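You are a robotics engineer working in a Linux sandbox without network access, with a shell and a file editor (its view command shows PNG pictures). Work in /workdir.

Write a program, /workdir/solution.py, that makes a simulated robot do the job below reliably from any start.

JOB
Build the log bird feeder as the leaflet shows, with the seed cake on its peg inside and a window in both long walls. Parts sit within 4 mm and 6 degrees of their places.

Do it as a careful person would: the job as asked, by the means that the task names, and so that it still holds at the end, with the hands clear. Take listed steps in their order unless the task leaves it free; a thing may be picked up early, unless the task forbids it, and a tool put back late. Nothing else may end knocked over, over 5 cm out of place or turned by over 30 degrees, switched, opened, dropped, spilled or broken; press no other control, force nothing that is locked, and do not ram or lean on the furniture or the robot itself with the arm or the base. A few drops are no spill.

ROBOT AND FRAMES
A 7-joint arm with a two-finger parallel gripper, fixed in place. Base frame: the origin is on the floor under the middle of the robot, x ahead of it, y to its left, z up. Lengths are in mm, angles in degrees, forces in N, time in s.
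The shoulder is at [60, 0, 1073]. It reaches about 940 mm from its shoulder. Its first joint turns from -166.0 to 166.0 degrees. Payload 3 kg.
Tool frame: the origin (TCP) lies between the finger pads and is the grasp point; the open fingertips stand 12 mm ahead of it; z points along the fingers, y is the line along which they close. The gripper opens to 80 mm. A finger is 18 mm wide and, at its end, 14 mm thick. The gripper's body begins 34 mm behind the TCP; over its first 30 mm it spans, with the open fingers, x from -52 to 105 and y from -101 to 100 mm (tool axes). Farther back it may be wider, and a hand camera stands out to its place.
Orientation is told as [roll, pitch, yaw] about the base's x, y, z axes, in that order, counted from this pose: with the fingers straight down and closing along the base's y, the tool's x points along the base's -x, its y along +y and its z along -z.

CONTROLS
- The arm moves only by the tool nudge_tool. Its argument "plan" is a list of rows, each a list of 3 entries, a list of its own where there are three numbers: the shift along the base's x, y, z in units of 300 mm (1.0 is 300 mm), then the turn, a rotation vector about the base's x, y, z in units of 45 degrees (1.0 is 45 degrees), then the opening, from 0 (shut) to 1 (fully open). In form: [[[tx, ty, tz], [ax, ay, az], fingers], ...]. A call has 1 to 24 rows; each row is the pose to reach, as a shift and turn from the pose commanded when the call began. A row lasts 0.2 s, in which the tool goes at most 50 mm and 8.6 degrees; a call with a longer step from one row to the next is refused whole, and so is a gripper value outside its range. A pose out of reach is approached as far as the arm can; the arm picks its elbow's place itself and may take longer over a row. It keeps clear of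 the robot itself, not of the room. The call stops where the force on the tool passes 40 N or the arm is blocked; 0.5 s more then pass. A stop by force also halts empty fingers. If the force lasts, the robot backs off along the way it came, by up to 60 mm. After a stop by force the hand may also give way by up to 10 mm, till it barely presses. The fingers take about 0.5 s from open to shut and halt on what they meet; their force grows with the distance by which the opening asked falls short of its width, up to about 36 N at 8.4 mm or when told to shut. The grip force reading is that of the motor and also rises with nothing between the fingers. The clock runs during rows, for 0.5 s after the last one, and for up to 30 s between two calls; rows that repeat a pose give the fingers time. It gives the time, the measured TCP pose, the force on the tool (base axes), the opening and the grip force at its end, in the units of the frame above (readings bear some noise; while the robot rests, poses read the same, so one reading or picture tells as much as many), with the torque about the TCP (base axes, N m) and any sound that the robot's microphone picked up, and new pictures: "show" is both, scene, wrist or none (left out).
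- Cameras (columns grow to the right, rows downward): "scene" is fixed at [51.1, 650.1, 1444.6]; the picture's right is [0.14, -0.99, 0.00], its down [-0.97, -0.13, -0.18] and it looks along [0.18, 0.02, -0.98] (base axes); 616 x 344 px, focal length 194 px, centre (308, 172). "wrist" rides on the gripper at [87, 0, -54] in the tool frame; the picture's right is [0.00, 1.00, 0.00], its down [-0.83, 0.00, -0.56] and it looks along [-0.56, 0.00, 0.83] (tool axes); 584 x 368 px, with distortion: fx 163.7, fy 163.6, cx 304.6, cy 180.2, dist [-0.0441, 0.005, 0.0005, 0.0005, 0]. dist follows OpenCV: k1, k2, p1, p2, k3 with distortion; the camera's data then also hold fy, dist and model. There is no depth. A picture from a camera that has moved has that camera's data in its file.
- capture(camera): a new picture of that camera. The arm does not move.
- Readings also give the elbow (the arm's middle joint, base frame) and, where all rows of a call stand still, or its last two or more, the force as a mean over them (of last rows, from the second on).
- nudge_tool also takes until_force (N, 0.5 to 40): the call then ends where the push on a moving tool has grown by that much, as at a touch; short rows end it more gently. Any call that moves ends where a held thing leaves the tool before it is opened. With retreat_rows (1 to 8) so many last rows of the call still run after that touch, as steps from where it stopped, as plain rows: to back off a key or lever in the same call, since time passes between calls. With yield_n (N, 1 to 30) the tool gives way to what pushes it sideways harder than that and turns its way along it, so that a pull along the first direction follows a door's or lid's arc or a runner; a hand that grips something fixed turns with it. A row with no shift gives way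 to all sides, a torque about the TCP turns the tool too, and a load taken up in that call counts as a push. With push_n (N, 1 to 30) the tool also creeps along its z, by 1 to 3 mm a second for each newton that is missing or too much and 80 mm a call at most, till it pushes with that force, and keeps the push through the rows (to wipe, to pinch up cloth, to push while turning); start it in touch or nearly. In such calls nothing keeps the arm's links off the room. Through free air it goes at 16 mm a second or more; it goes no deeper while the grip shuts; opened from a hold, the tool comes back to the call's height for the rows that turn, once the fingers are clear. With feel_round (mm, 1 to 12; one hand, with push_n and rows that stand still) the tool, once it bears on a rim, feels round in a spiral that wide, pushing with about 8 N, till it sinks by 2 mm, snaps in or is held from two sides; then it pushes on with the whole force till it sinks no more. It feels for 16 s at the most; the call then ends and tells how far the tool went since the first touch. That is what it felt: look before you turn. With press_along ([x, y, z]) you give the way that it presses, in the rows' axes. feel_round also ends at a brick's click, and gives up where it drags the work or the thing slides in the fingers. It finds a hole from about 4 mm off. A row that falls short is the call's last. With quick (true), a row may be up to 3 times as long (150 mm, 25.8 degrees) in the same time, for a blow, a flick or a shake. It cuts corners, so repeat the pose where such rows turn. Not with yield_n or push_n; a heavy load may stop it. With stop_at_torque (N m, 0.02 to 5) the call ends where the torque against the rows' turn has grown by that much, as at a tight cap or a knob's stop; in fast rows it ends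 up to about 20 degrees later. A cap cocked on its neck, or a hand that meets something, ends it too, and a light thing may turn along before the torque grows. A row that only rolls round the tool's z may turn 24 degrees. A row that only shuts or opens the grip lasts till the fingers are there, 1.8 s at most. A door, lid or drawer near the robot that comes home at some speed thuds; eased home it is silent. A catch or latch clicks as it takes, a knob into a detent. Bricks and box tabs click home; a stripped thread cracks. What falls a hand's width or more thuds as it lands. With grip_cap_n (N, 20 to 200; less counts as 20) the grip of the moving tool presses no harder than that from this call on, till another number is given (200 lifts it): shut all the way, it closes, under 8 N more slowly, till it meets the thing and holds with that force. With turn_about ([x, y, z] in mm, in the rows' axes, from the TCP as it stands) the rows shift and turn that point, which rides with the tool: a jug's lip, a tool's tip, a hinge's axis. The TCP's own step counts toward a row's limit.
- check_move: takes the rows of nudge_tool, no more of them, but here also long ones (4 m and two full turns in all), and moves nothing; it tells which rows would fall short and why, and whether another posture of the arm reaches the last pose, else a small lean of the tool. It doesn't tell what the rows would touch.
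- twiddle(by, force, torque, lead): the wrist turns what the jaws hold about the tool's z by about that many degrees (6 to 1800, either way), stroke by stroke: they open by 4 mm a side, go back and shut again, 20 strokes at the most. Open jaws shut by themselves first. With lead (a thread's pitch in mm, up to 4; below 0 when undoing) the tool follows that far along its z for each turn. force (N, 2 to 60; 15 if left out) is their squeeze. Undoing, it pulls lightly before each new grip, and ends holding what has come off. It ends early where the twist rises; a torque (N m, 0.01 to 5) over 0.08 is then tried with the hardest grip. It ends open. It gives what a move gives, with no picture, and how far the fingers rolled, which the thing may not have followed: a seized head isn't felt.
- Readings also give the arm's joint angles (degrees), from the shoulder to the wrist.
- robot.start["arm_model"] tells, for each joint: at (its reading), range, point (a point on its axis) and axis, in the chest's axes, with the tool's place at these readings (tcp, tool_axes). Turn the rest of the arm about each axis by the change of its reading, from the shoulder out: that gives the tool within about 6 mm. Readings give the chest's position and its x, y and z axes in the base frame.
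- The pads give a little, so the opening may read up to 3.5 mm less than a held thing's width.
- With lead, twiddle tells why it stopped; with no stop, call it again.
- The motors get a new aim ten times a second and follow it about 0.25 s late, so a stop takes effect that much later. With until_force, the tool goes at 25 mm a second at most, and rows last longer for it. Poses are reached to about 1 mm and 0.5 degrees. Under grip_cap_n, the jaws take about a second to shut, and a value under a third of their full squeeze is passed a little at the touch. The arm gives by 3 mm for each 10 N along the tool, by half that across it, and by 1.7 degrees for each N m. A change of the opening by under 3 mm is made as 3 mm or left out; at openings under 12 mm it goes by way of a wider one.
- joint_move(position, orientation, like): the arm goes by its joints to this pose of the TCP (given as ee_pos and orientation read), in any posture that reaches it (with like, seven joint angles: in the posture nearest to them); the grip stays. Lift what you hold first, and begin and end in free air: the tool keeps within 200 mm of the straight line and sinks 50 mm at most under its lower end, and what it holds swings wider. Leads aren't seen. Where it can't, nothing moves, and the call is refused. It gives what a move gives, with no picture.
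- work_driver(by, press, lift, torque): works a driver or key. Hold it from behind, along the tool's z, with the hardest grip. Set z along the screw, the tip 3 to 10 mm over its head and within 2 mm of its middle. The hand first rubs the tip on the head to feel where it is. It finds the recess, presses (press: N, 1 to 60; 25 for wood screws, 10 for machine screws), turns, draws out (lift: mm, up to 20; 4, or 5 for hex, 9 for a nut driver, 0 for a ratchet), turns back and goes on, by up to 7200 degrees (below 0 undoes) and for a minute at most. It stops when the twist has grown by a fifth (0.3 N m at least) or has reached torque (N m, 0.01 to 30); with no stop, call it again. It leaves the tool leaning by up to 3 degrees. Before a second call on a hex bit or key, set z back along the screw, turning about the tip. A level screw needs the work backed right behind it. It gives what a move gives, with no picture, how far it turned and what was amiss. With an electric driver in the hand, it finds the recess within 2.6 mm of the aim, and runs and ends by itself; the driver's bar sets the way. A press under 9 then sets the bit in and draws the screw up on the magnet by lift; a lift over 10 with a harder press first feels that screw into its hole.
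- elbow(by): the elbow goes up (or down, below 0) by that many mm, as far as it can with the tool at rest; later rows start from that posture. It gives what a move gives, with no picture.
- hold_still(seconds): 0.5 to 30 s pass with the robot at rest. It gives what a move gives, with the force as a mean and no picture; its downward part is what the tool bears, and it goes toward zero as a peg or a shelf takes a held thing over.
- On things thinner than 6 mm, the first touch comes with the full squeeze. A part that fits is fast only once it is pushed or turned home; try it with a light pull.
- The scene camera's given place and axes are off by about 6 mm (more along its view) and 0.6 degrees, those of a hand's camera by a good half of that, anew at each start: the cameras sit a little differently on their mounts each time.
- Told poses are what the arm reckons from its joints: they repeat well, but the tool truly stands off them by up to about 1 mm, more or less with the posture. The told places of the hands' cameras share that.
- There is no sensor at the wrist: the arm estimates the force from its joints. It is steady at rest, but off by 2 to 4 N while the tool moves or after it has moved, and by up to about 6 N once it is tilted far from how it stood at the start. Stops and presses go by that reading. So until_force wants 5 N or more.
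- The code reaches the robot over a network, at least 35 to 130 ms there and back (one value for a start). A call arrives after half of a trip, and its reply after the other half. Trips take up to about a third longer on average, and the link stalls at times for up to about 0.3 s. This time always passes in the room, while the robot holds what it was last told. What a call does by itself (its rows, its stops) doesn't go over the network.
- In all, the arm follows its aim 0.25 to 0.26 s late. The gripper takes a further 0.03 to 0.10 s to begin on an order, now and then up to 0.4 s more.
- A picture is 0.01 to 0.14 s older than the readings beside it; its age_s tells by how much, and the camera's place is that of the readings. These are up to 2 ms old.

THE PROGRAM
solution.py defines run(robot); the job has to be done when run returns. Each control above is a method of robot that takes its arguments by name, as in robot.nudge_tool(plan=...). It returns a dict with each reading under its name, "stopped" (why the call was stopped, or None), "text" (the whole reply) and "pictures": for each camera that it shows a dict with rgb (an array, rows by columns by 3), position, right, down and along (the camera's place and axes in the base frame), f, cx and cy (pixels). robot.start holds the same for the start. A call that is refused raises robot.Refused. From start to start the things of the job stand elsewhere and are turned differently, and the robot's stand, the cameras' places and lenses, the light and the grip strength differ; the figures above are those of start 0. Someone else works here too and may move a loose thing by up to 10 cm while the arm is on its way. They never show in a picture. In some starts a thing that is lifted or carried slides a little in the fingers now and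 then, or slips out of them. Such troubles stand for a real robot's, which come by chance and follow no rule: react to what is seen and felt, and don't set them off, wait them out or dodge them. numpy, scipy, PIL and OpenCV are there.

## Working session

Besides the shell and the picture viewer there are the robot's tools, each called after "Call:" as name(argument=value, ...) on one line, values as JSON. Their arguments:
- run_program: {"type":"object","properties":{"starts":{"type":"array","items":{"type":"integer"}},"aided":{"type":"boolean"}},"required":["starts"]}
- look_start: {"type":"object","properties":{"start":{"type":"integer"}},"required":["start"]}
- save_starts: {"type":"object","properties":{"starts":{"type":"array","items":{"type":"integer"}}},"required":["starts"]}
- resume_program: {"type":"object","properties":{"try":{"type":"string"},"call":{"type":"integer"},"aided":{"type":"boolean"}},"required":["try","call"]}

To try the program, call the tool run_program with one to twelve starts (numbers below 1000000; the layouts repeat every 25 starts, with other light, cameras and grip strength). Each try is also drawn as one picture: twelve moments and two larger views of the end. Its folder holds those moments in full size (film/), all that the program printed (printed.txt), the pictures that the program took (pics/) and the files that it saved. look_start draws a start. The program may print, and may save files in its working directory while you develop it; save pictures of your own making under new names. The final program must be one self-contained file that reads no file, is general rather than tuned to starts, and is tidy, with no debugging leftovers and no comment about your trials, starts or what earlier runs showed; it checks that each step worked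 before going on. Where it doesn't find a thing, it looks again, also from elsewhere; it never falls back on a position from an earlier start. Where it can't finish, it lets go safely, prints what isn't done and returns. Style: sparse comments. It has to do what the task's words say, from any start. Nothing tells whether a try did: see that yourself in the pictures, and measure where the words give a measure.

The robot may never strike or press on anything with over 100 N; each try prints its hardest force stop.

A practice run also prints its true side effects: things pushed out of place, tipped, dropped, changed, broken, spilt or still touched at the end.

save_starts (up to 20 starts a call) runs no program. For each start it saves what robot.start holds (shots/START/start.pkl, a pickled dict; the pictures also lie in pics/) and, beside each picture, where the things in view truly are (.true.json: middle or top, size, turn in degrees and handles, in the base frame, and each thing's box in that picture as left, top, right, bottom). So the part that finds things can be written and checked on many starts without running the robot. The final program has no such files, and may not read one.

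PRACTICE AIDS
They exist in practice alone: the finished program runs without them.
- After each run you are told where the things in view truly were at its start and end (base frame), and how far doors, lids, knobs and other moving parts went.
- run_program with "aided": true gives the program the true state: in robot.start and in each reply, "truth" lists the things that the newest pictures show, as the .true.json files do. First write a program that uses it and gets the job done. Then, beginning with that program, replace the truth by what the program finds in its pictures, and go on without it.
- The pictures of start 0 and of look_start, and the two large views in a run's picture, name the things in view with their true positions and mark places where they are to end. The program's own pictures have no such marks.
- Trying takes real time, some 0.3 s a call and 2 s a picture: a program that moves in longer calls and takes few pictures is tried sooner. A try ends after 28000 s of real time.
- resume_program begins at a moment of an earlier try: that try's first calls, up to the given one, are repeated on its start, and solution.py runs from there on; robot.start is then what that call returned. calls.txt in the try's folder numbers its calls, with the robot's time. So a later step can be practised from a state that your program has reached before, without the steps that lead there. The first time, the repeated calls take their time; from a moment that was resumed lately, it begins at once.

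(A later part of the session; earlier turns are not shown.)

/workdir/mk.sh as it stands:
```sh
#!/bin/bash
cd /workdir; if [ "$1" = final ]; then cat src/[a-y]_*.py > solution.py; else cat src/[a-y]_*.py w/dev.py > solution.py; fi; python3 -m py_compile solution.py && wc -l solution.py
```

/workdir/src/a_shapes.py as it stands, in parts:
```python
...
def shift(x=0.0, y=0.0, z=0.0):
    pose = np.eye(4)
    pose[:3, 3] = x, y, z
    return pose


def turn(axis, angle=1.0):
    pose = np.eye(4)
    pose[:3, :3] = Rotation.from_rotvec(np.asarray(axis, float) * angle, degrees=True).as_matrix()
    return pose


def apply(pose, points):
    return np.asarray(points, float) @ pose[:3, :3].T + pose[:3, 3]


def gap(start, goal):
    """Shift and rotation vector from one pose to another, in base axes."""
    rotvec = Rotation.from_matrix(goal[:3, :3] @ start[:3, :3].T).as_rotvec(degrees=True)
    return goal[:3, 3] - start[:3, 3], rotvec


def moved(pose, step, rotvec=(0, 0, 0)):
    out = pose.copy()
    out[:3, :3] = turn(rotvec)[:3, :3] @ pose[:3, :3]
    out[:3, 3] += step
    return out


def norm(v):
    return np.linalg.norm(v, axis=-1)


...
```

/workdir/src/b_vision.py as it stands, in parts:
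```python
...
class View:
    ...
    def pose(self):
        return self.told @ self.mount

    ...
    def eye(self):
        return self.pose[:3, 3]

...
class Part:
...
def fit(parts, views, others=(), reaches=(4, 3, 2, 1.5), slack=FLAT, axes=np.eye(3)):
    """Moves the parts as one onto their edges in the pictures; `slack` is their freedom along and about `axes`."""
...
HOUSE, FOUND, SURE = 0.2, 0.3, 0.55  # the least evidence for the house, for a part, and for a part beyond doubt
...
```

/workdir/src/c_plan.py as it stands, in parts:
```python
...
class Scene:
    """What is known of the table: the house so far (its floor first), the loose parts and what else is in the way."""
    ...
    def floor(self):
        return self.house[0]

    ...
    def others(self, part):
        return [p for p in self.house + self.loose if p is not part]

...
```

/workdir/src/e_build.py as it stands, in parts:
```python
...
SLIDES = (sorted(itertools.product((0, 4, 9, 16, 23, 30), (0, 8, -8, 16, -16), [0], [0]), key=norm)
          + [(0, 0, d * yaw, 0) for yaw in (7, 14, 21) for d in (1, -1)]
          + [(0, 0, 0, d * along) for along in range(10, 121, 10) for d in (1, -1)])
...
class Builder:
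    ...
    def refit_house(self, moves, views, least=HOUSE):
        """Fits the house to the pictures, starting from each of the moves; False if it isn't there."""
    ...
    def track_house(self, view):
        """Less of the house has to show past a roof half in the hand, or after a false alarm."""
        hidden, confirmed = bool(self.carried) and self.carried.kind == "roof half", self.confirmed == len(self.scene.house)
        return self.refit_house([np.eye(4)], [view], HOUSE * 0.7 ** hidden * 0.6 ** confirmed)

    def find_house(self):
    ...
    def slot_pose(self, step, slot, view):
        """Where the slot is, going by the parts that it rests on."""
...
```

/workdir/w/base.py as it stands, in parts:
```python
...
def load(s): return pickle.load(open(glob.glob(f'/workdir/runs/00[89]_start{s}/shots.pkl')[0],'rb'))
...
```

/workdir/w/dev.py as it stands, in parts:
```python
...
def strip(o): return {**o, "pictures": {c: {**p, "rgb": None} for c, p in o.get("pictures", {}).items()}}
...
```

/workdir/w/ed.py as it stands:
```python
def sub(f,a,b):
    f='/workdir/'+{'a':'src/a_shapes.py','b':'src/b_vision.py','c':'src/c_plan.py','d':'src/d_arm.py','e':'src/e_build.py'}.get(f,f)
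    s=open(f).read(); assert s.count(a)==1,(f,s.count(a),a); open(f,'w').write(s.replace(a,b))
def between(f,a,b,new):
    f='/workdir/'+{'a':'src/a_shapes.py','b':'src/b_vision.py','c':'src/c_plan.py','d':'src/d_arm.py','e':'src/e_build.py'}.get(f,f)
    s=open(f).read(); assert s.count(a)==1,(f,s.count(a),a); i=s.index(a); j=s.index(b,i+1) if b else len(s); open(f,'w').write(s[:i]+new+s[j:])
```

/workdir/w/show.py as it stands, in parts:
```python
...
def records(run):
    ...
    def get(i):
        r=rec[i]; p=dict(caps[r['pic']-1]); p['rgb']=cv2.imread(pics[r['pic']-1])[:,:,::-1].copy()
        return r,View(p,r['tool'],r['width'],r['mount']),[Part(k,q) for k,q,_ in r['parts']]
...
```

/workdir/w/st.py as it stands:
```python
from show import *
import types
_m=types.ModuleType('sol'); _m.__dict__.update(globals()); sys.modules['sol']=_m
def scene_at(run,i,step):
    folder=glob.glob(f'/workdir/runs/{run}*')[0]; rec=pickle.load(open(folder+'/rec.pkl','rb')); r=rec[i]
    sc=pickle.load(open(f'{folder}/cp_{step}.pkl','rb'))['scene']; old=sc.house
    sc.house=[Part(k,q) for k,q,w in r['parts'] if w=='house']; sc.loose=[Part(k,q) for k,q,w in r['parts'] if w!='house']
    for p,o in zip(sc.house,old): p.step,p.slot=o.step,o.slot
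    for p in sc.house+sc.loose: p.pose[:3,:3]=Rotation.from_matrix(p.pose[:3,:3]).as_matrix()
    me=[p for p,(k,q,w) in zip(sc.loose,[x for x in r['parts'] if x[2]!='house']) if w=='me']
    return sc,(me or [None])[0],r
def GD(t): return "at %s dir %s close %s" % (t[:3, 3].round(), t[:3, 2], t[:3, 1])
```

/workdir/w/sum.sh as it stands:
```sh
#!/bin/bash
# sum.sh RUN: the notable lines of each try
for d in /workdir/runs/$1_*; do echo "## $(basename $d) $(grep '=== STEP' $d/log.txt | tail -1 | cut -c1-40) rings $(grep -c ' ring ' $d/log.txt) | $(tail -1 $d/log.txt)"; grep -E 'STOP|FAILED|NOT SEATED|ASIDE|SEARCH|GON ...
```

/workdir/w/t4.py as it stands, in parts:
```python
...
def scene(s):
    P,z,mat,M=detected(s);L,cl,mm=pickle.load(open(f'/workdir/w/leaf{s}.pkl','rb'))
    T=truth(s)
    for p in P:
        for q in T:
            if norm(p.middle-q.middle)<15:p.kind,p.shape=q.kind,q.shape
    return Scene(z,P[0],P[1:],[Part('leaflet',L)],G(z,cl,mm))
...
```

```bash
cd /workdir/w; cat > truth045.txt <<'E'
045_start452: feeder floor middle [377.0, 402.0, 758.0], turned -90.0 degrees; gable middle [348.0, 402.0, 842.0], turned 89.0 degrees; roof half middle [391.0, 340.0, 854.0], turned -91.0 degrees; gable middle [436.0, 401.0, 842.0], turned 89.0 degrees; roof half middle [393.0, 464.0, 854.0], turned 89.0 degrees; ridge beam middle [392.0, 402.0, 866.0], turned 179.0 degrees
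045_start470: feeder floor middle [474.0, 324.0, 758.0], turned 79.0 degrees; gable middle [416.0, 336.0, 842.0], turned 79.0 degrees; roof half middle [446.0, 267.0, 854.0], turned -102.0 degrees; gable middle [502.0, 318.0, 842.0], turned 78.0 degrees; roof half middle [471.0, 388.0, 854.0], turned 78.0 degrees; ridge beam middle [459.0, 327.0, 866.0], turned -12.0 degrees
045_start467: feeder floor middle [451.0, 439.0, 758.0], turned -43.0 degrees; gable middle [433.0, 420.0, 842.0], turned 138.0 degrees; roof half middle [508.0, 411.0, 854.0], turned -42.0 degrees; gable middle [491.0, 486.0, 842.0], turned 138.0 degrees; roof half middle [416.0, 494.0, 854.0], turned 138.0 degrees; ridge beam middle [462.0, 452.0, 866.0], turned -132.0 degrees
045_start449: feeder floor middle [470.0, 343.0, 758.0], turned -45.0 degrees; gable middle [512.0, 383.0, 842.0], turned -45.0 degrees; roof half middle [524.0, 308.0, 854.0], turned -46.0 degrees; gable middle [449.0, 322.0, 842.0], turned 134.0 degrees; roof half middle [437.0, 396.0, 854.0], turned 134.0 degrees; ridge beam middle [481.0, 352.0, 866.0], turned 44.0 degrees
045_start450: feeder floor middle [406.0, 503.0, 758.0], turned -131.0 degrees; gable middle [450.0, 464.0, 842.0], turned -131.0 degrees; roof half middle [457.0, 540.0, 854.0], turned 49.0 degrees; gable middle [384.0, 521.0, 842.0], turned 49.0 degrees; roof half middle [376.0, 446.0, 854.0], turned -131.0 degrees; ridge beam middle [417.0, 493.0, 866.0], turned -41.0 degrees
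045_start451: feeder floor middle [616.0, -90.0, 758.0], turned 10.0 degrees; gable middle [606.0, -33.0, 842.0], turned 10.0 degrees; roof half middle [674.0, -65.0, 854.0], turned 10.0 degrees; gable middle [621.0, -120.0, 842.0], turned 10.0 degrees; roof half middle [553.0, -88.0, 854.0], turned -170.0 degrees; ridge beam middle [613.0, -76.0, 866.0], turned -80.0 degrees
045_start454: feeder floor middle [359.0, 495.0, 758.0], turned 100.0 degrees; gable middle [299.0, 483.0, 842.0], turned -80.0 degrees; roof half middle [332.0, 552.0, 854.0], turned 100.0 degrees; gable middle [386.0, 499.0, 842.0], turned 100.0 degrees; roof half middle [353.0, 430.0, 854.0], turned -79.0 degrees; ridge beam middle [342.0, 491.0, 866.0], turned -170.0 degrees
045_start455: feeder floor middle [407.0, 517.0, 758.0], turned 64.0 degrees; gable middle [355.0, 543.0, 842.0], turned 64.0 degrees; roof half middle [368.0, 468.0, 854.0], turned -116.0 degrees; gable middle [434.0, 505.0, 842.0], turned 64.0 degrees; roof half middle [421.0, 580.0, 854.0], turned 65.0 degrees; ridge beam middle [394.0, 524.0, 866.0], turned -26.0 degrees
045_start456: feeder floor middle [316.0, 326.0, 758.0], turned -132.0 degrees; gable middle [360.0, 287.0, 842.0], turned 48.0 degrees; roof half middle [369.0, 362.0, 854.0], turned 48.0 degrees; gable middle [294.0, 346.0, 842.0], turned 48.0 degrees; roof half middle [285.0, 270.0, 854.0], turned -132.0 degrees; ridge beam middle [328.0, 316.0, 866.0], turned -42.0 degrees
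045_start457: feeder floor middle [422.0, 522.0, 758.0], turned -30.0 degrees; gable middle [451.0, 574.0, 842.0], turned 151.0 degrees; roof half middle [375.0, 566.0, 854.0], turned 150.0 degrees; gable middle [408.0, 497.0, 842.0], turned 150.0 degrees; roof half middle [483.0, 505.0, 854.0], turned -29.0 degrees; ridge beam middle [429.0, 535.0, 866.0], turned -120.0 degrees
045_start458: feeder floor middle [429.0, 287.0, 758.0], turned -43.0 degrees; gable middle [410.0, 268.0, 842.0], turned 137.0 degrees; roof half middle [486.0, 258.0, 854.0], turned -43.0 degrees; gable middle [470.0, 332.0, 842.0], turned 137.0 degrees; roof half middle [396.0, 343.0, 854.0], turned 137.0 degrees; ridge beam middle [440.0, 300.0, 866.0], turned -133.0 degrees
047_start470: feeder floor middle [474.0, 324.0, 758.0], turned 79.0 degrees; gable middle [415.0, 336.0, 842.0], turned 79.0 degrees; roof half middle [447.0, 267.0, 854.0], turned -101.0 degrees; gable middle [502.0, 319.0, 842.0], turned 79.0 degrees; roof half middle [470.0, 388.0, 854.0], turned 79.0 degrees; ridge beam middle [459.0, 327.0, 866.0], turned -11.0 degrees
048_start453: feeder floor middle [531.0, 123.0, 758.0], turned 90.0 degrees; gable middle [470.0, 124.0, 842.0], turned 90.0 degrees; roof half middle [516.0, 63.0, 854.0], turned -90.0 degrees; gable middle [558.0, 125.0, 842.0], turned -90.0 degrees; roof half middle [514.0, 187.0, 854.0], turned 91.0 degrees; ridge beam middle [515.0, 125.0, 866.0], turned 0.0 degrees
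E
cat > t32.py <<'E'
"""true offsets of the top against the floor, and what the last pictures measure"""
from show import *
import re
T={}
for l in open('truth045.txt'):
    run,rest=l.split(':',1); th=[(n.strip(),np.array(eval(c)),float(a)) for n,c,a in re.findall(r'([a-z ]+) middle (\[.*?\]), turned (\S+)',rest)]
    F=shift(*th[0][1][:2],740)@turn(Z,th[0][2])@shift(0,15); loc=[(n,apply(inv(F),c)) for n,c,a in th[1:]]
    T[run]=np.mean([p[:2] for n,p in loc],0),[p[:2] for n,p in loc if n=='roof half']
for folder in sorted(f for a in sys.argv[1:] for f in glob.glob(f'/workdir/runs/{a}*')):
    run=os.path.basename(folder); rec,get=records(run)
    idx=[i for i,r in enumerate(rec) if r['tag']=='seated'][-3:]
    r,v,P=get(idx[-1]); H=[p for p,x in zip(P,r['parts'])]
    if sum(p.kind=='roof half' for p in H)<2 or len(H)!=18 or H[-1].kind!='roof half': continue
    V=[get(i)[1] for i in idx]; floor=H[0]; belief=np.mean([apply(inv(floor.pose),p.middle)[:2] for p in H if p.kind in('gable','ridge')],0)
    top=[p for p in H if p.kind in('ridge','roof half')]
    out=[]
    for views in [V]+[[v] for v in V]:
        f=copy.copy(floor); O=H[1:]; fit([f],views,O,(4,3,2,1.5),(3,3,0.3,1e-3,1e-3,2)); ts=[copy.copy(p) for p in top]
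        for p,q in zip(ts,top): fit([p],views,[o for o in H if o is not q],(4,3,2,1.5),(3,3,0.3,1e-3,1e-3,2))
        out.append(np.mean([apply(inv(f.pose),p.middle)[:2] for p in ts],0))
        if views is V: each=[apply(inv(f.pose),p.middle)[:2] for p in ts]
    print(run,'true',T.get(run,[''])[0],'measured',*out,'belief',belief,'| each',*each)
E
OMP_NUM_THREADS=1 python3 t32.py 045 047 048 > o1.txt 2>&1 & OMP_NUM_THREADS=1 python3 t32.py 043 044 042 > o2.txt 2>&1; wait; cat o1.txt; cut -d' ' -f1-9 o2.txt
```

```text
045_start449 true [ 0.99 -1.  ] measured [ 1.58 -2.2 ] [ 2.22 -2.1 ] [ 0.91 -1.45] [ 1.34 -1.01] belief [ 1.01 -1.  ] | each [ 1.63 -1.93] [63.49 -2.39] [-60.39  -2.27]
045_start450 true [ 0.61 -0.16] measured [0.75 0.36] [0.62 0.05] [-0.01  1.01] [-0.24  0.2 ] belief [-0.05  0.33] | each [0.95 0.04] [-61.09   0.55] [62.4   0.49]
045_start451 true [-0.2  -1.16] measured [0.19 0.04] [ 1.09 -0.39] [-0.64 -0.03] [-0.3  -0.29] belief [-0.18 -0.49] | each [0.15 0.31] [61.89  1.02] [-61.47  -1.21]
045_start452 true [ 0.2 -0. ] measured [-0.7  -0.56] [-0.53 -0.46] [-0.37 -0.62] [0.15 0.14] belief [-0.05  0.1 ] | each [-0.87 -0.04] [61.27 -0.87] [-62.5   -0.77]
045_start454 true [-1.06  2.04] measured [-0.63  2.22] [-0.69  1.94] [0.07 1.16] [0.32 0.59] belief [-0.12  0.55] | each [-0.41  2.44] [60.98  1.76] [-62.45   2.46]
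045_start455 true [ 0.77 -0.61] measured [0.71 0.29] [1.39 0.47] [ 0.92 -0.17] [-0.02  0.02] belief [ 0.2  -0.05] | each [0.57 0.79] [-60.79  -0.61] [62.36  0.68]
045_start456 true [-0.21 -0.12] measured [-0.9   0.31] [-0.67  0.15] [0.07 0.09] [-0.15  0.19] belief [-0.08  0.13] | each [-0.93  0.51] [-62.97   0.73] [61.21 -0.3 ]
045_start457 true [-0.46  0.2 ] measured [-1.04 -1.08] [-1.   -1.38] [-1.43 -0.12] [-0.49 -0.78] belief [0.04 0.2 ] | each [-1.23 -1.16] [-62.83  -1.83] [60.94 -0.25]
045_start458 true [-0.66  2.43] measured [-0.72  1.21] [-0.63  2.04] [-0.72  1.87] [-0.57  1.16] belief [0.13 0.9 ] | each [-1.1   0.33] [61.38  1.6 ] [-62.44   1.7 ]
045_start467 true [-1.23  2.45] measured [-1.99  0.82] [-1.49  0.85] [-1.1   1.31] [-0.84  0.04] belief [-0.32  1.19] | each [-2.    0.35] [59.86  1.81] [-63.83   0.3 ]
045_start470 true [0.24 0.53] measured [0.4  1.18] [0.53 1.23] [0.34 0.59] [-0.25  0.42] belief [-0.24  0.06] | each [0.37 0.71] [-61.34   2.21] [62.18  0.62]
047_start470 true [0.4  0.77] measured [0.46 1.14] [0.71 1.2 ] [ 0.63 -0.84] [-0.13  0.07] belief [-0.17 -0.05] | each [0.52 1.09] [-61.17   0.76] [62.05  1.57]
048_start453 true [1.8 1.4] measured [2.44 0.98] [2.37 0.82] [ 0.71 -0.25] [ 0.35 -0.  ] belief [0.55 0.22] | each [2.36 1.07] [-59.58  -0.06] [64.54  1.92]
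042_start302 true  measured [-0.82 -1.  ] [-0.79
042_start308 true  measured [ 0.54 -0.81] [ 0.69
042_start309 true  measured [-1.32  0.35] [-1.78 
042_start311 true  measured [ 0.61 -0.64] [ 0.61
043_start425 true  measured [ 1.13 -0.55] [ 0.32
043_start426 true  measured [1.16 0.64] [1.5  0.58]
043_start427 true  measured [-0.3  -0.76] [-0.78 -0.56]
043_start428 true  measured [-0.5   0.55] [-0.41
043_start429 true  measured [-0.31  0.4 ] [-0.27
043_start430 true  measured [-0.44  1.18] [-0.22 
043_start431 true  measured [-0.08 -0.54] [-0.29 -0.8 ]
043_start432 true  measured [-0.25 -0.27] [-0.19 -0.85] [-0.58
043_start433 true  measured [0.42 0.25] [0.86 0. 
043_start434 true  measured [-0.09 -0.33] [-0.82 -0.4 ]
043_start435 true  measured [-0.88 -0.21] [-0.36 -0.7 ]
043_start436 true  measured [-1.26  0.43] [-1.37 
044_start437 true  measured [ 1.04 -0.69] [ 1.44
044_start438 true  measured [-0.23  0.07] [ 0.32
044_start439 true  measured [-0.39 -1.78] [-0.18 -1.84] [
044_start440 true  measured [-0.41  1.09] [0.07 1.18]
044_start441 true  measured [-0.86 -0.92] [-0.69 -1.24] [
044_start442 true  measured [ 0.05 -0.26] [ 0.02
044_start443 true  measured [-0.03 -1.84] [ 0.21 -1.81]
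044_start444 true  measured [-0.99 -1.11] [-0.46 -0.72] [-0.39
044_start445 true  measured [0.64 1.04] [0.75 0.91] [-0.55
044_start446 true  measured [ 1.4  -1.32] [
044_start447 true  measured [1.08 0.35] [ 0.73 -0.
044_start448 true  measured [-0.67 -0.89] [-0.65 -0.92] [-0.24
```

```bash
cd /workdir/w; cat > t33.py <<'E'
"""replay of the house tracking with a separate floor refit"""
from show import *
import re
T={}
for l in open('truth045.txt'):
    run,rest=l.split(':',1); th=[(n.strip(),np.array(eval(c)),float(a)) for n,c,a in re.findall(r'([a-z ]+) middle (\[.*?\]), turned (\S+)',rest)]
    F=shift(*th[0][1][:2],740)@turn(Z,th[0][2])@shift(0,15); T[run]=np.mean([apply(inv(F),c)[:2] for n,c,a in th[1:]],0)
modes=eval(sys.argv[1]); E={m:[] for m in modes}
for run in T:
    if not run.startswith('045'): continue
    rec,get=records(run); end=pickle.load(open(f'/workdir/runs/{run}/cp_10.pkl','rb'))['scene']
    items=[get(i) for i,r in enumerate(rec) if r['tag']=='slot']
    line=[]
    for mode in modes:
        b=Builder.__new__(Builder); b.confirmed=None; house=[]; prev=None
        for r,v,P in items[:-2]:
            H=[p for p,x in zip(P,r['parts']) if x[2]=='house']; b.carried=([p for p,x in zip(P,r['parts']) if x[2]=='me'] or [None])[0]
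            if prev is not None and norm(prev.middle-H[0].middle)>5:
                for p in house: p.pose=H[0].pose@inv(prev.pose)@p.pose
            prev=H[0]; b.mat=r['mat']
            new=len(H)>len(house)
            for k in range(len(house),len(H)):
                p=Part(H[k].kind,H[k].pose.copy()); p.step,p.slot=end.house[k].step,end.house[k].slot; house.append(p)
            b.scene=Scene(r['table'],house[0],[],None); b.scene.house=house; b.scene.loose=[p for p in P if p not in H]
            b.track_house(v); floor=house[0]
            if mode:
                fit([floor],[v],b.scene.others(floor),(2.5,2,1.5),(mode,mode,0.02,1e-3,1e-3,mode/2),floor.pose[:3,:3])
            nxt=end.house[len(house)] if b.carried else house[-1]
            seat=b.slot_pose(nxt.step,nxt.slot,v)
            if not b.carried:
                p=house[-1]; t=Part(p.kind,seat); fit([t],[v],b.scene.others(p),(5,3,2,1.5),(2,2,2,1,2,1),seat[:3,:3]); s,rv=gap(seat,t.pose); p.pose=moved(seat,s*(1,1,0),rv*Z)
        top=np.mean([apply(inv(house[0].pose),p.middle)[:2] for p in house if p.kind in('gable','ridge','roof half')],0)
        E[mode].append(top-T[run]); line.append(top)
    print(run,'true',T[run],*line,flush=True)
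for m in modes: print(m,np.sqrt(np.mean(np.square(E[m]),0)),abs(np.array(E[m])).max(0))
E
OMP_NUM_THREADS=1 timeout 570 python3 t33.py "(0,0.05)" > o1.txt 2>&1 & OMP_NUM_THREADS=1 timeout 570 python3 t33.py "(0.1,0.3)" > o2.txt 2>&1; wait; cat o1.txt o2.txt
```

```text
Traceback (most recent call last):
  File "/workdir/w/t33.py", line 11, in <module>
    rec,get=records(run); end=pickle.load(open(f'/workdir/runs/{run}/cp_10.pkl','rb'))['scene']
                              ~~~~~~~~~~~^^^^^^^^^^^^^^^^^^^^^^^^^^^^^^^^^^^^^^^^^^^^^
ModuleNotFoundError: No module named 'sol'
Traceback (most recent call last):
  File "/workdir/w/t33.py", line 11, in <module>
    rec,get=records(run); end=pickle.load(open(f'/workdir/runs/{run}/cp_10.pkl','rb'))['scene']
                              ~~~~~~~~~~~^^^^^^^^^^^^^^^^^^^^^^^^^^^^^^^^^^^^^^^^^^^^^
ModuleNotFoundError: No module named 'sol'
```

```bash
cd /workdir/w; sed -i 's/^from show import \*/from st import */' t33.py; OMP_NUM_THREADS=1 timeout 570 python3 t33.py "(0,0.05)" > o1.txt 2>&1 & OMP_NUM_THREADS=1 timeout 570 python3 t33.py "(0.1,0.3)" > o2.txt 2>&1; wait; cat o1.txt o2.txt
```

```text
045_start452 true [ 0.2 -0. ] [-0.28 -0.2 ] [-0.32 -0.16]
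045_start470 true [0.24 0.53] [-0.09  0.3 ] [0.02 0.31]
045_start467 true [-1.23  2.45] [-0.51  1.23] [-0.82  1.3 ]
045_start449 true [ 0.99 -1.  ] [ 1.3  -1.68] [ 1.26 -1.63]
045_start450 true [ 0.61 -0.16] [0.3  0.11] [0.32 0.2 ]
045_start451 true [-0.2  -1.16] [-0.36 -0.57] [-0.21 -0.6 ]
045_start454 true [-1.06  2.04] [-0.35  0.8 ] [-0.48  0.79]
045_start455 true [ 0.77 -0.61] [ 0.28 -0.02] [ 0.48 -0.06]
045_start456 true [-0.21 -0.12] [0.12 0.01] [0.4  0.14]
045_start457 true [-0.46  0.2 ] [-0.39 -0.12] [-0.58 -0.  ]
045_start458 true [-0.66  2.43] [0.09 1.25] [-0.3   1.36]
0 [0.48 0.73] [0.75 1.25]
0.05 [0.38 0.7 ] [0.62 1.26]
045_start452 true [ 0.2 -0. ] [-0.29 -0.16] [-0.09 -0.43]
045_start470 true [0.24 0.53] [0.09 0.41] [0.29 0.69]
045_start467 true [-1.23  2.45] [-1.08  1.31] [-1.15  1.28]
045_start449 true [ 0.99 -1.  ] [ 1.33 -1.62] [ 1.58 -1.83]
045_start450 true [ 0.61 -0.16] [0.31 0.32] [0.61 0.57]
045_start451 true [-0.2  -1.16] [-0.11 -0.62] [ 0.06 -0.61]
045_start454 true [-1.06  2.04] [-0.67  1.04] [-0.83  1.36]
045_start455 true [ 0.77 -0.61] [ 0.69 -0.11] [ 1.18 -0.03]
045_start456 true [-0.21 -0.12] [0.43 0.22] [0.58 0.13]
045_start457 true [-0.46  0.2 ] [-0.69 -0.11] [-1.38 -0.58]
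045_start458 true [-0.66  2.43] [-0.5   1.39] [-0.64  1.22]
0.1 [0.32 0.66] [0.64 1.13]
0.3 [0.45 0.74] [0.92 1.21]
```

```bash
cd /workdir/w; python3 - <<'E'
from ed import *
sub('e','''        """Less of the house has to show past a roof half in the hand, or after a false alarm."""
        hidden, confirmed = bool(self.carried) and self.carried.kind == "roof half", self.confirmed == len(self.scene.house)
        return self.refit_house([np.eye(4)], [view], HOUSE * 0.7 ** hidden * 0.6 ** confirmed)
''','''        """Refits the house, then its floor alone; less has to show past a roof half in the hand, or after a false alarm."""
        scene = self.scene
        hidden, confirmed = bool(self.carried) and self.carried.kind == "roof half", self.confirmed == len(scene.house)
        if not self.refit_house([np.eye(4)], [view], HOUSE * 0.7 ** hidden * 0.6 ** confirmed):
            return False
        fit([scene.floor], [view], scene.others(scene.floor), (2.5, 2, 1.5), (0.1, 0.1, 0.02, 1e-3, 1e-3, 0.05))
        return True
''')
E
cd ..; ./mk.sh
```

```text
1964 solution.py
```

Call:
run_program(starts=[459,460,461,462,463,464,465,466,468,469,471,478])

```text
start 459: the program ran to its end; ended at 741 s after 444 calls; force stops 0; side effects: none; picture: runs/049_start459/film.png
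truly, at the start (base frame, mm): 
truly, at the end (base frame, mm): feeder floor middle [495.0, 475.0, 758.0], turned -136.0 degrees; short log middle [548.0, 503.0, 793.0], turned 134.0 degrees; window log middle [475.0, 495.0, 780.0], turned 44.0 degrees; window log middle [476.0, 495.0, 805.0], turned 44.0 degrees; gable middle [536.0, 431.0, 842.0], turned 44.0 degrees; roof half middle [461.0, 420.0, 854.0], turned -136.0 degrees; gable middle [475.0, 494.0, 842.0], turned 43.0 degrees; roof half middle [550.0, 505.0, 854.0], turned 43.0 degrees; ridge beam middle [505.0, 463.0, 866.0], turned -46.0 degrees; perch middle [445.0, 528.0, 773.0], turned -136.0 degrees; leaflet middle [712.0, 632.0, 873.0], turned -41.0 degrees
The bird feeder is built.
real 970 s, 115 pictures

start 460: the program ran to its end; ended at 578 s after 361 calls; force stops 0; side effects: none; picture: runs/049_start460/film.png
truly, at the start (base frame, mm): 
truly, at the end (base frame, mm): feeder floor middle [471.0, 357.0, 758.0], turned -19.0 degrees; window log middle [463.0, 330.0, 780.0], turned -19.0 degrees; window log middle [491.0, 413.0, 780.0], turned 161.0 degrees; short log middle [422.0, 390.0, 768.0], turned -109.0 degrees; gable middle [464.0, 330.0, 842.0], turned 161.0 degrees; roof half middle [419.0, 391.0, 854.0], turned 162.0 degrees; gable middle [491.0, 413.0, 842.0], turned 161.0 degrees; roof half middle [536.0, 351.0, 854.0], turned -19.0 degrees; ridge beam middle [478.0, 371.0, 866.0], turned -108.0 degrees; leaflet middle [675.0, 515.0, 873.0], turned -46.0 degrees
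The bird feeder is built.
real 814 s, 96 pictures

start 461: the program ran to its end; ended at 583 s after 369 calls; force stops 0; side effects: none; picture: runs/049_start461/film.png
truly, at the start (base frame, mm): 
truly, at the end (base frame, mm): feeder floor middle [475.0, 389.0, 758.0], turned -146.0 degrees; short log middle [532.0, 409.0, 817.0], turned -56.0 degrees; short log middle [532.0, 408.0, 793.0], turned -56.0 degrees; window log middle [459.0, 412.0, 780.0], turned 34.0 degrees; window log middle [460.0, 412.0, 805.0], turned 35.0 degrees; gable middle [509.0, 339.0, 842.0], turned 34.0 degrees; roof half middle [535.0, 410.0, 854.0], turned 34.0 degrees; gable middle [459.0, 412.0, 842.0], turned 34.0 degrees; roof half middle [432.0, 341.0, 854.0], turned -146.0 degrees; ridge beam middle [483.0, 375.0, 866.0], turned -56.0 degrees; perch middle [434.0, 449.0, 773.0], turned -146.0 degrees; leaflet middle [657.0, 630.0, 873.0], turned -55.0 degrees
The bird feeder is built.
real 870 s, 99 pictures

start 462: the program ran to its end; ended at 610 s after 385 calls; force stops 0; side effects: none; picture: runs/049_start462/film.png
truly, at the start (base frame, mm): 
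truly, at the end (base frame, mm): feeder floor middle [591.0, 187.0, 758.0], turned 40.0 degrees; short log middle [537.0, 162.0, 817.0], turned -50.0 degrees; short log middle [537.0, 163.0, 793.0], turned -50.0 degrees; window log middle [554.0, 233.0, 780.0], turned -140.0 degrees; short log middle [627.0, 236.0, 817.0], turned -50.0 degrees; short log middle [627.0, 237.0, 793.0], turned 130.0 degrees; window log middle [554.0, 233.0, 805.0], turned 39.0 degrees; short log middle [537.0, 162.0, 768.0], turned 130.0 degrees; gable middle [553.0, 233.0, 842.0], turned -140.0 degrees; roof half middle [629.0, 239.0, 854.0], turned 40.0 degrees; gable middle [610.0, 166.0, 842.0], turned 40.0 degrees; roof half middle [534.0, 160.0, 854.0], turned -140.0 degrees; ridge beam middle [581.0, 200.0, 866.0], turned -50.0 degrees; leaflet middle [765.0, 396.0, 873.0], turned -45.0 degrees
The bird feeder is built.
real 812 s, 104 pictures

start 463: the program ran to its end; ended at 613 s after 385 calls; force stops 0; side effects: none; picture: runs/049_start463/film.png
truly, at the start (base frame, mm): feeder floor middle [547.0, 390.0, 758.0], turned 135.0 degrees; seed cake middle [482.0, 245.0, 752.0], turned -165.0 degrees; short log middle [28.0, 625.0, 752.0], turned 36.0 degrees; short log middle [79.0, 530.0, 752.0], turned 17.0 degrees; window log middle [201.0, 772.0, 752.0], turned -154.0 degrees; window log middle [223.0, 664.0, 752.0], turned 27.0 degrees; short log middle [347.0, 193.0, 752.0], turned -23.0 degrees; short log middle [200.0, 438.0, 752.0], turned 34.0 degrees; window log middle [226.0, 559.0, 752.0], turned 46.0 degrees; window log middle [311.0, 572.0, 752.0], turned 56.0 degrees; short log middle [247.0, 408.0, 752.0], turned 49.0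 degrees; short log middle [272.0, 371.0, 752.0], turned 45.0 degrees; gable middle [378.0, 523.0, 764.0], turned 62.0 degrees; roof half middle [679.0, 277.0, 750.0], turned -43.0 degrees; gable middle [360.0, 382.0, 764.0], turned 50.0 degrees; roof half middle [773.0, 152.0, 750.0], turned 150.0 degrees
truly, at the end (base frame, mm): feeder floor middle [547.0, 390.0, 758.0], turned 135.0 degrees; gable middle [568.0, 411.0, 842.0], turned 135.0 degrees; roof half middle [581.0, 336.0, 854.0], turned -45.0 degrees; gable middle [506.0, 348.0, 842.0], turned 135.0 degrees; roof half middle [493.0, 423.0, 854.0], turned 135.0 degrees; ridge beam middle [537.0, 379.0, 866.0], turned -135.0 degrees; perch middle [599.0, 442.0, 773.0], turned 135.0 degrees; leaflet middle [626.0, 645.0, 873.0], turned -41.0 degrees
The bird feeder is built.
real 867 s, 102 pictures

start 464: the program ran to its end; ended at 713 s after 438 calls; force stops 0; side effects: none; picture: runs/049_start464/film.png
truly, at the start (base frame, mm): feeder floor middle [675.0, 10.0, 758.0], turned -90.0 degrees; seed cake middle [816.0, -54.0, 752.0], turned -51.0 degrees; short log middle [555.0, 430.0, 752.0], turned 0.0 degrees; short log middle [536.0, 504.0, 752.0], turned 35.0 degrees; window log middle [781.0, 497.0, 752.0], turned 73.0 degrees; window log middle [781.0, 388.0, 752.0], turned 0.0 degrees; short log middle [523.0, 354.0, 752.0], turned -32.0 degrees; short log middle [560.0, 278.0, 752.0], turned -2.0 degrees; window log middle [715.0, 335.0, 752.0], turned -5.0 degrees; window log middle [746.0, 273.0, 752.0], turned 8.0 degrees; short log middle [539.0, 221.0, 752.0], turned 9.0 degrees; short log middle [514.0, 6.0, 752.0], turned -63.0 degrees; gable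 middle [783.0, 221.0, 764.0], turned 5.0 degrees; roof half middle [758.0, -192.0, 750.0], turned -94.0 degrees; gable middle [690.0, 146.0, 764.0], turned 11.0 degrees; roof half middle [614.0, -380.0, 750.0], turned -104.0 degrees
truly, at the end (base frame, mm): feeder floor middle [677.0, 10.0, 758.0], turned -90.0 degrees; short log middle [691.0, 69.0, 817.0], turned 1.0 degrees; window log middle [647.0, 10.0, 780.0], turned 90.0 degrees; short log middle [691.0, 69.0, 793.0], turned -179.0 degrees; short log middle [692.0, -47.0, 793.0], turned 0.0 degrees; window log middle [647.0, 10.0, 805.0], turned 91.0 degrees; short log middle [692.0, -48.0, 768.0], turned -180.0 degrees; gable middle [648.0, 10.0, 842.0], turned 91.0 degrees; roof half middle [693.0, -51.0, 854.0], turned -89.0 degrees; gable middle [736.0, 11.0, 842.0], turned 91.0 degrees; roof half middle [692.0, 73.0, 854.0], turned 91.0 degrees; ridge beam middle [692.0, 11.0, 866.0], turned -179.0 degrees; perch middle [604.0, 9.0, 773.0], turned -90.0 degrees; leaflet middle [964.0, -43.0, 873.0], turned -90.0 degrees
The bird feeder is built.
real 1032 s, 105 pictures

start 465: the program ran to its end; ended at 591 s after 373 calls; force stops 0; side effects: none; picture: runs/049_start465/film.png
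truly, at the start (base frame, mm): feeder floor middle [386.0, 460.0, 758.0], turned 42.0 degrees; seed cake middle [323.0, 263.0, 752.0], turned -34.0 degrees; short log middle [-118.0, 644.0, 752.0], turned 176.0 degrees; short log middle [-28.0, 564.0, 752.0], turned 25.0 degrees; window log middle [72.0, 833.0, 752.0], turned -4.0 degrees; window log middle [145.0, 756.0, 752.0], turned 46.0 degrees; short log middle [85.0, 461.0, 752.0], turned 60.0 degrees; short log middle [23.0, 525.0, 752.0], turned 43.0 degrees; window log middle [136.0, 652.0, 752.0], turned 49.0 degrees; window log middle [249.0, 676.0, 752.0], turned 45.0 degrees; short log middle [217.0, 352.0, 752.0], turned -52.0 degrees; short log middle [161.0, 447.0, 752.0], turned -137.0 degrees; gable middle [233.0, 609.0, 764.0], turned 44.0 degrees; roof half middle [521.0, 329.0, 750.0], turned -34.0 degrees; gable middle [309.0, 620.0, 764.0], turned 51.0 degrees; roof half middle [609.0, 160.0, 750.0], turned -163.0 degrees
truly, at the end (base frame, mm): feeder floor middle [386.0, 461.0, 758.0], turned 42.0 degrees; gable middle [345.0, 505.0, 842.0], turned 42.0 degrees; roof half middle [421.0, 514.0, 854.0], turned 42.0 degrees; gable middle [404.0, 439.0, 842.0], turned 42.0 degrees; roof half middle [329.0, 430.0, 854.0], turned -139.0 degrees; ridge beam middle [375.0, 472.0, 866.0], turned -48.0 degrees; leaflet middle [627.0, 565.0, 873.0], turned -47.0 degrees
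The bird feeder is built.
real 839 s, 97 pictures

start 466: the program ran to its end; ended at 604 s after 374 calls; force stops 0; side effects: none; picture: runs/049_start466/film.png
truly, at the start (base frame, mm): 
truly, at the end (base frame, mm): feeder floor middle [402.0, 329.0, 758.0], turned 123.0 degrees; gable middle [427.0, 345.0, 842.0], turned 123.0 degrees; roof half middle [424.0, 269.0, 854.0], turned -57.0 degrees; gable middle [353.0, 297.0, 842.0], turned 123.0 degrees; roof half middle [356.0, 372.0, 854.0], turned 123.0 degrees; ridge beam middle [390.0, 321.0, 866.0], turned -147.0 degrees; perch middle [463.0, 369.0, 773.0], turned -57.0 degrees
The bird feeder is built.
real 847 s, 100 pictures

start 468: the program ran to its end; ended at 640 s after 394 calls; force stops 0; side effects: none; picture: runs/049_start468/film.png
truly, at the start (base frame, mm): 
truly, at the end (base frame, mm): feeder floor middle [424.0, 528.0, 758.0], turned 153.0 degrees; gable middle [397.0, 475.0, 842.0], turned 153.0 degrees; roof half middle [472.0, 485.0, 854.0], turned -27.0 degrees; gable middle [437.0, 553.0, 842.0], turned 153.0 degrees; roof half middle [363.0, 542.0, 854.0], turned 153.0 degrees; ridge beam middle [417.0, 514.0, 866.0], turned -117.0 degrees; perch middle [458.0, 592.0, 773.0], turned -27.0 degrees; leaflet middle [559.0, 735.0, 873.0], turned -45.0 degrees
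The bird feeder is built.
real 893 s, 105 pictures

start 469: the program ran to its end; ended at 582 s after 376 calls; force stops 0; side effects: none; picture: runs/049_start469/film.png
truly, at the start (base frame, mm): 
truly, at the end (base frame, mm): feeder floor middle [511.0, 459.0, 758.0], turned -48.0 degrees; gable middle [555.0, 498.0, 842.0], turned 132.0 degrees; roof half middle [564.0, 423.0, 854.0], turned -48.0 degrees; gable middle [490.0, 440.0, 842.0], turned -48.0 degrees; roof half middle [481.0, 515.0, 854.0], turned 132.0 degrees; ridge beam middle [523.0, 469.0, 866.0], turned -138.0 degrees; perch middle [457.0, 411.0, 773.0], turned 132.0 degrees; leaflet middle [712.0, 732.0, 873.0], turned -47.0 degrees
The bird feeder is built.
real 849 s, 101 pictures

start 471: the program ran to its end; ended at 636 s after 394 calls; force stops 0; side effects: none; picture: runs/049_start471/film.png
truly, at the start (base frame, mm): 
truly, at the end (base frame, mm): feeder floor middle [495.0, 446.0, 758.0], turned -39.0 degrees; window log middle [476.0, 424.0, 780.0], turned 141.0 degrees; window log middle [476.0, 424.0, 805.0], turned 140.0 degrees; gable middle [532.0, 491.0, 842.0], turned 140.0 degrees; roof half middle [456.0, 497.0, 854.0], turned 141.0 degrees; gable middle [476.0, 423.0, 842.0], turned 140.0 degrees; roof half middle [551.0, 418.0, 854.0], turned -40.0 degrees; ridge beam middle [505.0, 457.0, 866.0], turned -129.0 degrees; perch middle [449.0, 390.0, 773.0], turned -39.0 degrees; leaflet middle [757.0, 663.0, 873.0], turned -43.0 degrees
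The bird feeder is built.
real 963 s, 102 pictures

start 478: the program ran to its end; ended at 638 s after 401 calls; force stops 0; side effects: none; picture: runs/049_start478/film.png
truly, at the start (base frame, mm): feeder floor middle [530.0, 122.0, 758.0], turned 90.0 degrees; seed cake middle [664.0, -88.0, 752.0], turned -11.0 degrees; short log middle [215.0, 404.0, 752.0], turned 51.0 degrees; short log middle [215.0, 333.0, 752.0], turned 48.0 degrees; window log middle [381.0, 658.0, 752.0], turned 68.0 degrees; window log middle [413.0, 543.0, 752.0], turned 62.0 degrees; short log middle [129.0, 424.0, 752.0], turned 30.0 degrees; short log middle [282.0, 268.0, 752.0], turned 18.0 degrees; window log middle [404.0, 429.0, 752.0], turned 51.0 degrees; window log middle [434.0, 397.0, 752.0], turned 45.0 degrees; short log middle [345.0, 215.0, 752.0], turned 48.0 degrees; short log middle [378.0, 195.0, 752.0], turned 45.0 degrees; gable middle [471.0, 384.0, 764.0], turned 43.0 degrees; roof half middle [748.0, 32.0, 750.0], turned -34.0 degrees; gable middle [671.0, 277.0, 764.0], turned -42.0 degrees; roof half middle [945.0, -9.0, 750.0], turned -50.0 degrees
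truly, at the end (base frame, mm): feeder floor middle [531.0, 124.0, 758.0], turned 90.0 degrees; short log middle [517.0, 181.0, 768.0], turned -180.0 degrees; window log middle [473.0, 123.0, 780.0], turned 90.0 degrees; window log middle [473.0, 123.0, 805.0], turned 90.0 degrees; gable middle [560.0, 124.0, 842.0], turned 91.0 degrees; roof half middle [518.0, 62.0, 854.0], turned -89.0 degrees; gable middle [472.0, 123.0, 842.0], turned -89.0 degrees; roof half middle [516.0, 185.0, 854.0], turned 90.0 degrees; ridge beam middle [517.0, 123.0, 866.0], turned 1.0 degrees; leaflet middle [737.0, 472.0, 873.0], turned -38.0 degrees
The bird feeder is built.
real 876 s, 106 pictures
```

```bash
cd /workdir/w; H=12 W=150 ./sum.sh 049
```

```text
## 049_start459  437  729  961 === STEP 10 end rings 14 |  444  741  970 END pics 115
  53  104  252   SEARCH [('notch-up log', 1)] [494.88 475.57 756.52]
  55  111  263    spotted 1 (260, 0.55, (0,)) [('gable', array([355., 588., 764.]), 0.71, array([0., 0., 1.]), False)]
  55  111  263   SEARCHED [('gable', array([355., 588., 764.]), 0.71, array([0., 0., 1.]), False)] missing []
  99  183  368 STOP stopped in row 1: the held thing left the tool [247.0, 401.4, 793.7] [0.7, 1.1, -1.2] 0.0
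  99  183  368   SEARCH [('short log', 1)] [262.68 412.73 781.07]
 107  195  388    spotted 4 (260, 0.4, (0, 25, 60, 95)) [('short log', array([261., 410., 751.]), 0.69, array([-0.,  0.,  1.]), False)]
 107  195  388   SEARCHED [('short log', array([261., 410., 751.]), 0.69, array([-0.,  0.,  1.]), False)] missing []
 107  195  388   PICK FAILED 80.0
 187  317  520   SLID short log 0.63 [ 0.24 -0.54 -9.54 -0.28  0.15 -0.23]
 263  429  635 STOP stopped in row 10: the held thing left the tool [364.8, 706.4, 879.8] [0.6, 0.5, -0.9] 0.0
 263  429  635 SOUND thud
 263  429  635   TRAVEL FAILED [703.46  47.56 873.24  85.65  19.8   -0.  ] [770.53  66.62 879.32  98.18  19.6   -4.2 ] [68.1, 50.0, 2.9, 73.0, -26.8, 
## 049_start460  354  568  805 === STEP 10 end rings 1 |  361  578  814 END pics 96
## 049_start461  362  572  859 === STEP 10 end rings 9 |  369  583  870 END pics 99
 144  249  486   there False short log 0.62 [ 0.  0.  0. -0.  0.  0.]
 144  249  486   BACK OFF [  0.62   0.39 -54.52   0.2    0.3   -0.06] 40.5
 145  250  487   SEARCH [('short log', 1)] [243.12 402.71 752.13]
 147  251  490    spotted 1 (260, 0.55, (0,)) [('short log', array([256., 319., 752.]), 0.6, array([-0., -0.,  1.]), False)]
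 147  251  490   SEARCHED [('short log', array([256., 319., 752.]), 0.6, array([-0., -0.,  1.]), False)] missing []
 147  251  490   PICK FAILED 80.0
## 049_start462  377  595  802 === STEP 10 end rings 0 |  385  610  812 END pics 104
 281  447  648   SET ASIDE
## 049_start463  378  604  858 === STEP 10 end rings 6 |  385  613  867 END pics 102
  70  140  295   SEARCH [('cake', 1)] [534.97 380.27 824.57]
  72  142  297    spotted 1 (260, 0.55, (0,)) [('cake', array([492., 270., 752.]), 0.66, array([-0., -0.,  1.]), False)]
  72  142  297   SEARCHED [('cake', array([492., 270., 752.]), 0.66, array([-0., -0.,  1.]), False)] missing []
## 049_start464  429  700 1022 === STEP 10 end rings 35 |  437  713 1032 END pics 105
  61  115  243   TRAVEL FAILED [451.46 137.65 890.31   0.    -0.     0.  ] [456.68 136.47 993.35  -0.07  -0.2   -0.2 ] [55.0, 98.7, 110.5, 134.3, -82.
 311  506  774   INSERT FAILED 3.9
 321  524  801   INSERT FAILED 4.7
 331  542  828   INSERT FAILED 3.7
 372  603  914     CHECK again gable 0.55 [-0.44 -0.   -0.16 -0.22  0.14 -0.19] 0.6
## 049_start465  366  580  829 === STEP 10 end rings 12 |  373  591  839 END pics 97
## 049_start466  367  595  838 === STEP 10 end rings 8 |  374  604  847 END pics 100
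## 049_start468  387  631  884 === STEP 10 end rings 10 |  394  640  893 END pics 105
  68  136  328   SEARCH [('cake', 1)] [415.81 511.35 825.72]
  76  147  342    spotted 4 (260, 0.4, (0, 25, 60, 95)) [('cake', array([212., 343., 753.]), 0.6, array([0., 0., 1.]), False)]
  76  147  342   SEARCHED [('cake', array([212., 343., 753.]), 0.6, array([0., 0., 1.]), False)] missing []
## 049_start469  369  573  840 === STEP 10 end rings 4 |  376  582  849 END pics 101
 184  299  536   SET ASIDE
## 049_start471  387  626  954 === STEP 10 end rings 17 |  394  636  963 END pics 102
 316  502  782   INSERT FAILED 0.7
 329  527  827   INSERT FAILED 0.8
## 049_start478  393  624  864 === STEP 10 end rings 10 |  401  638  876 END pics 106
 209  356  578   SET ASIDE
 367  588  820   SET ASIDE
```

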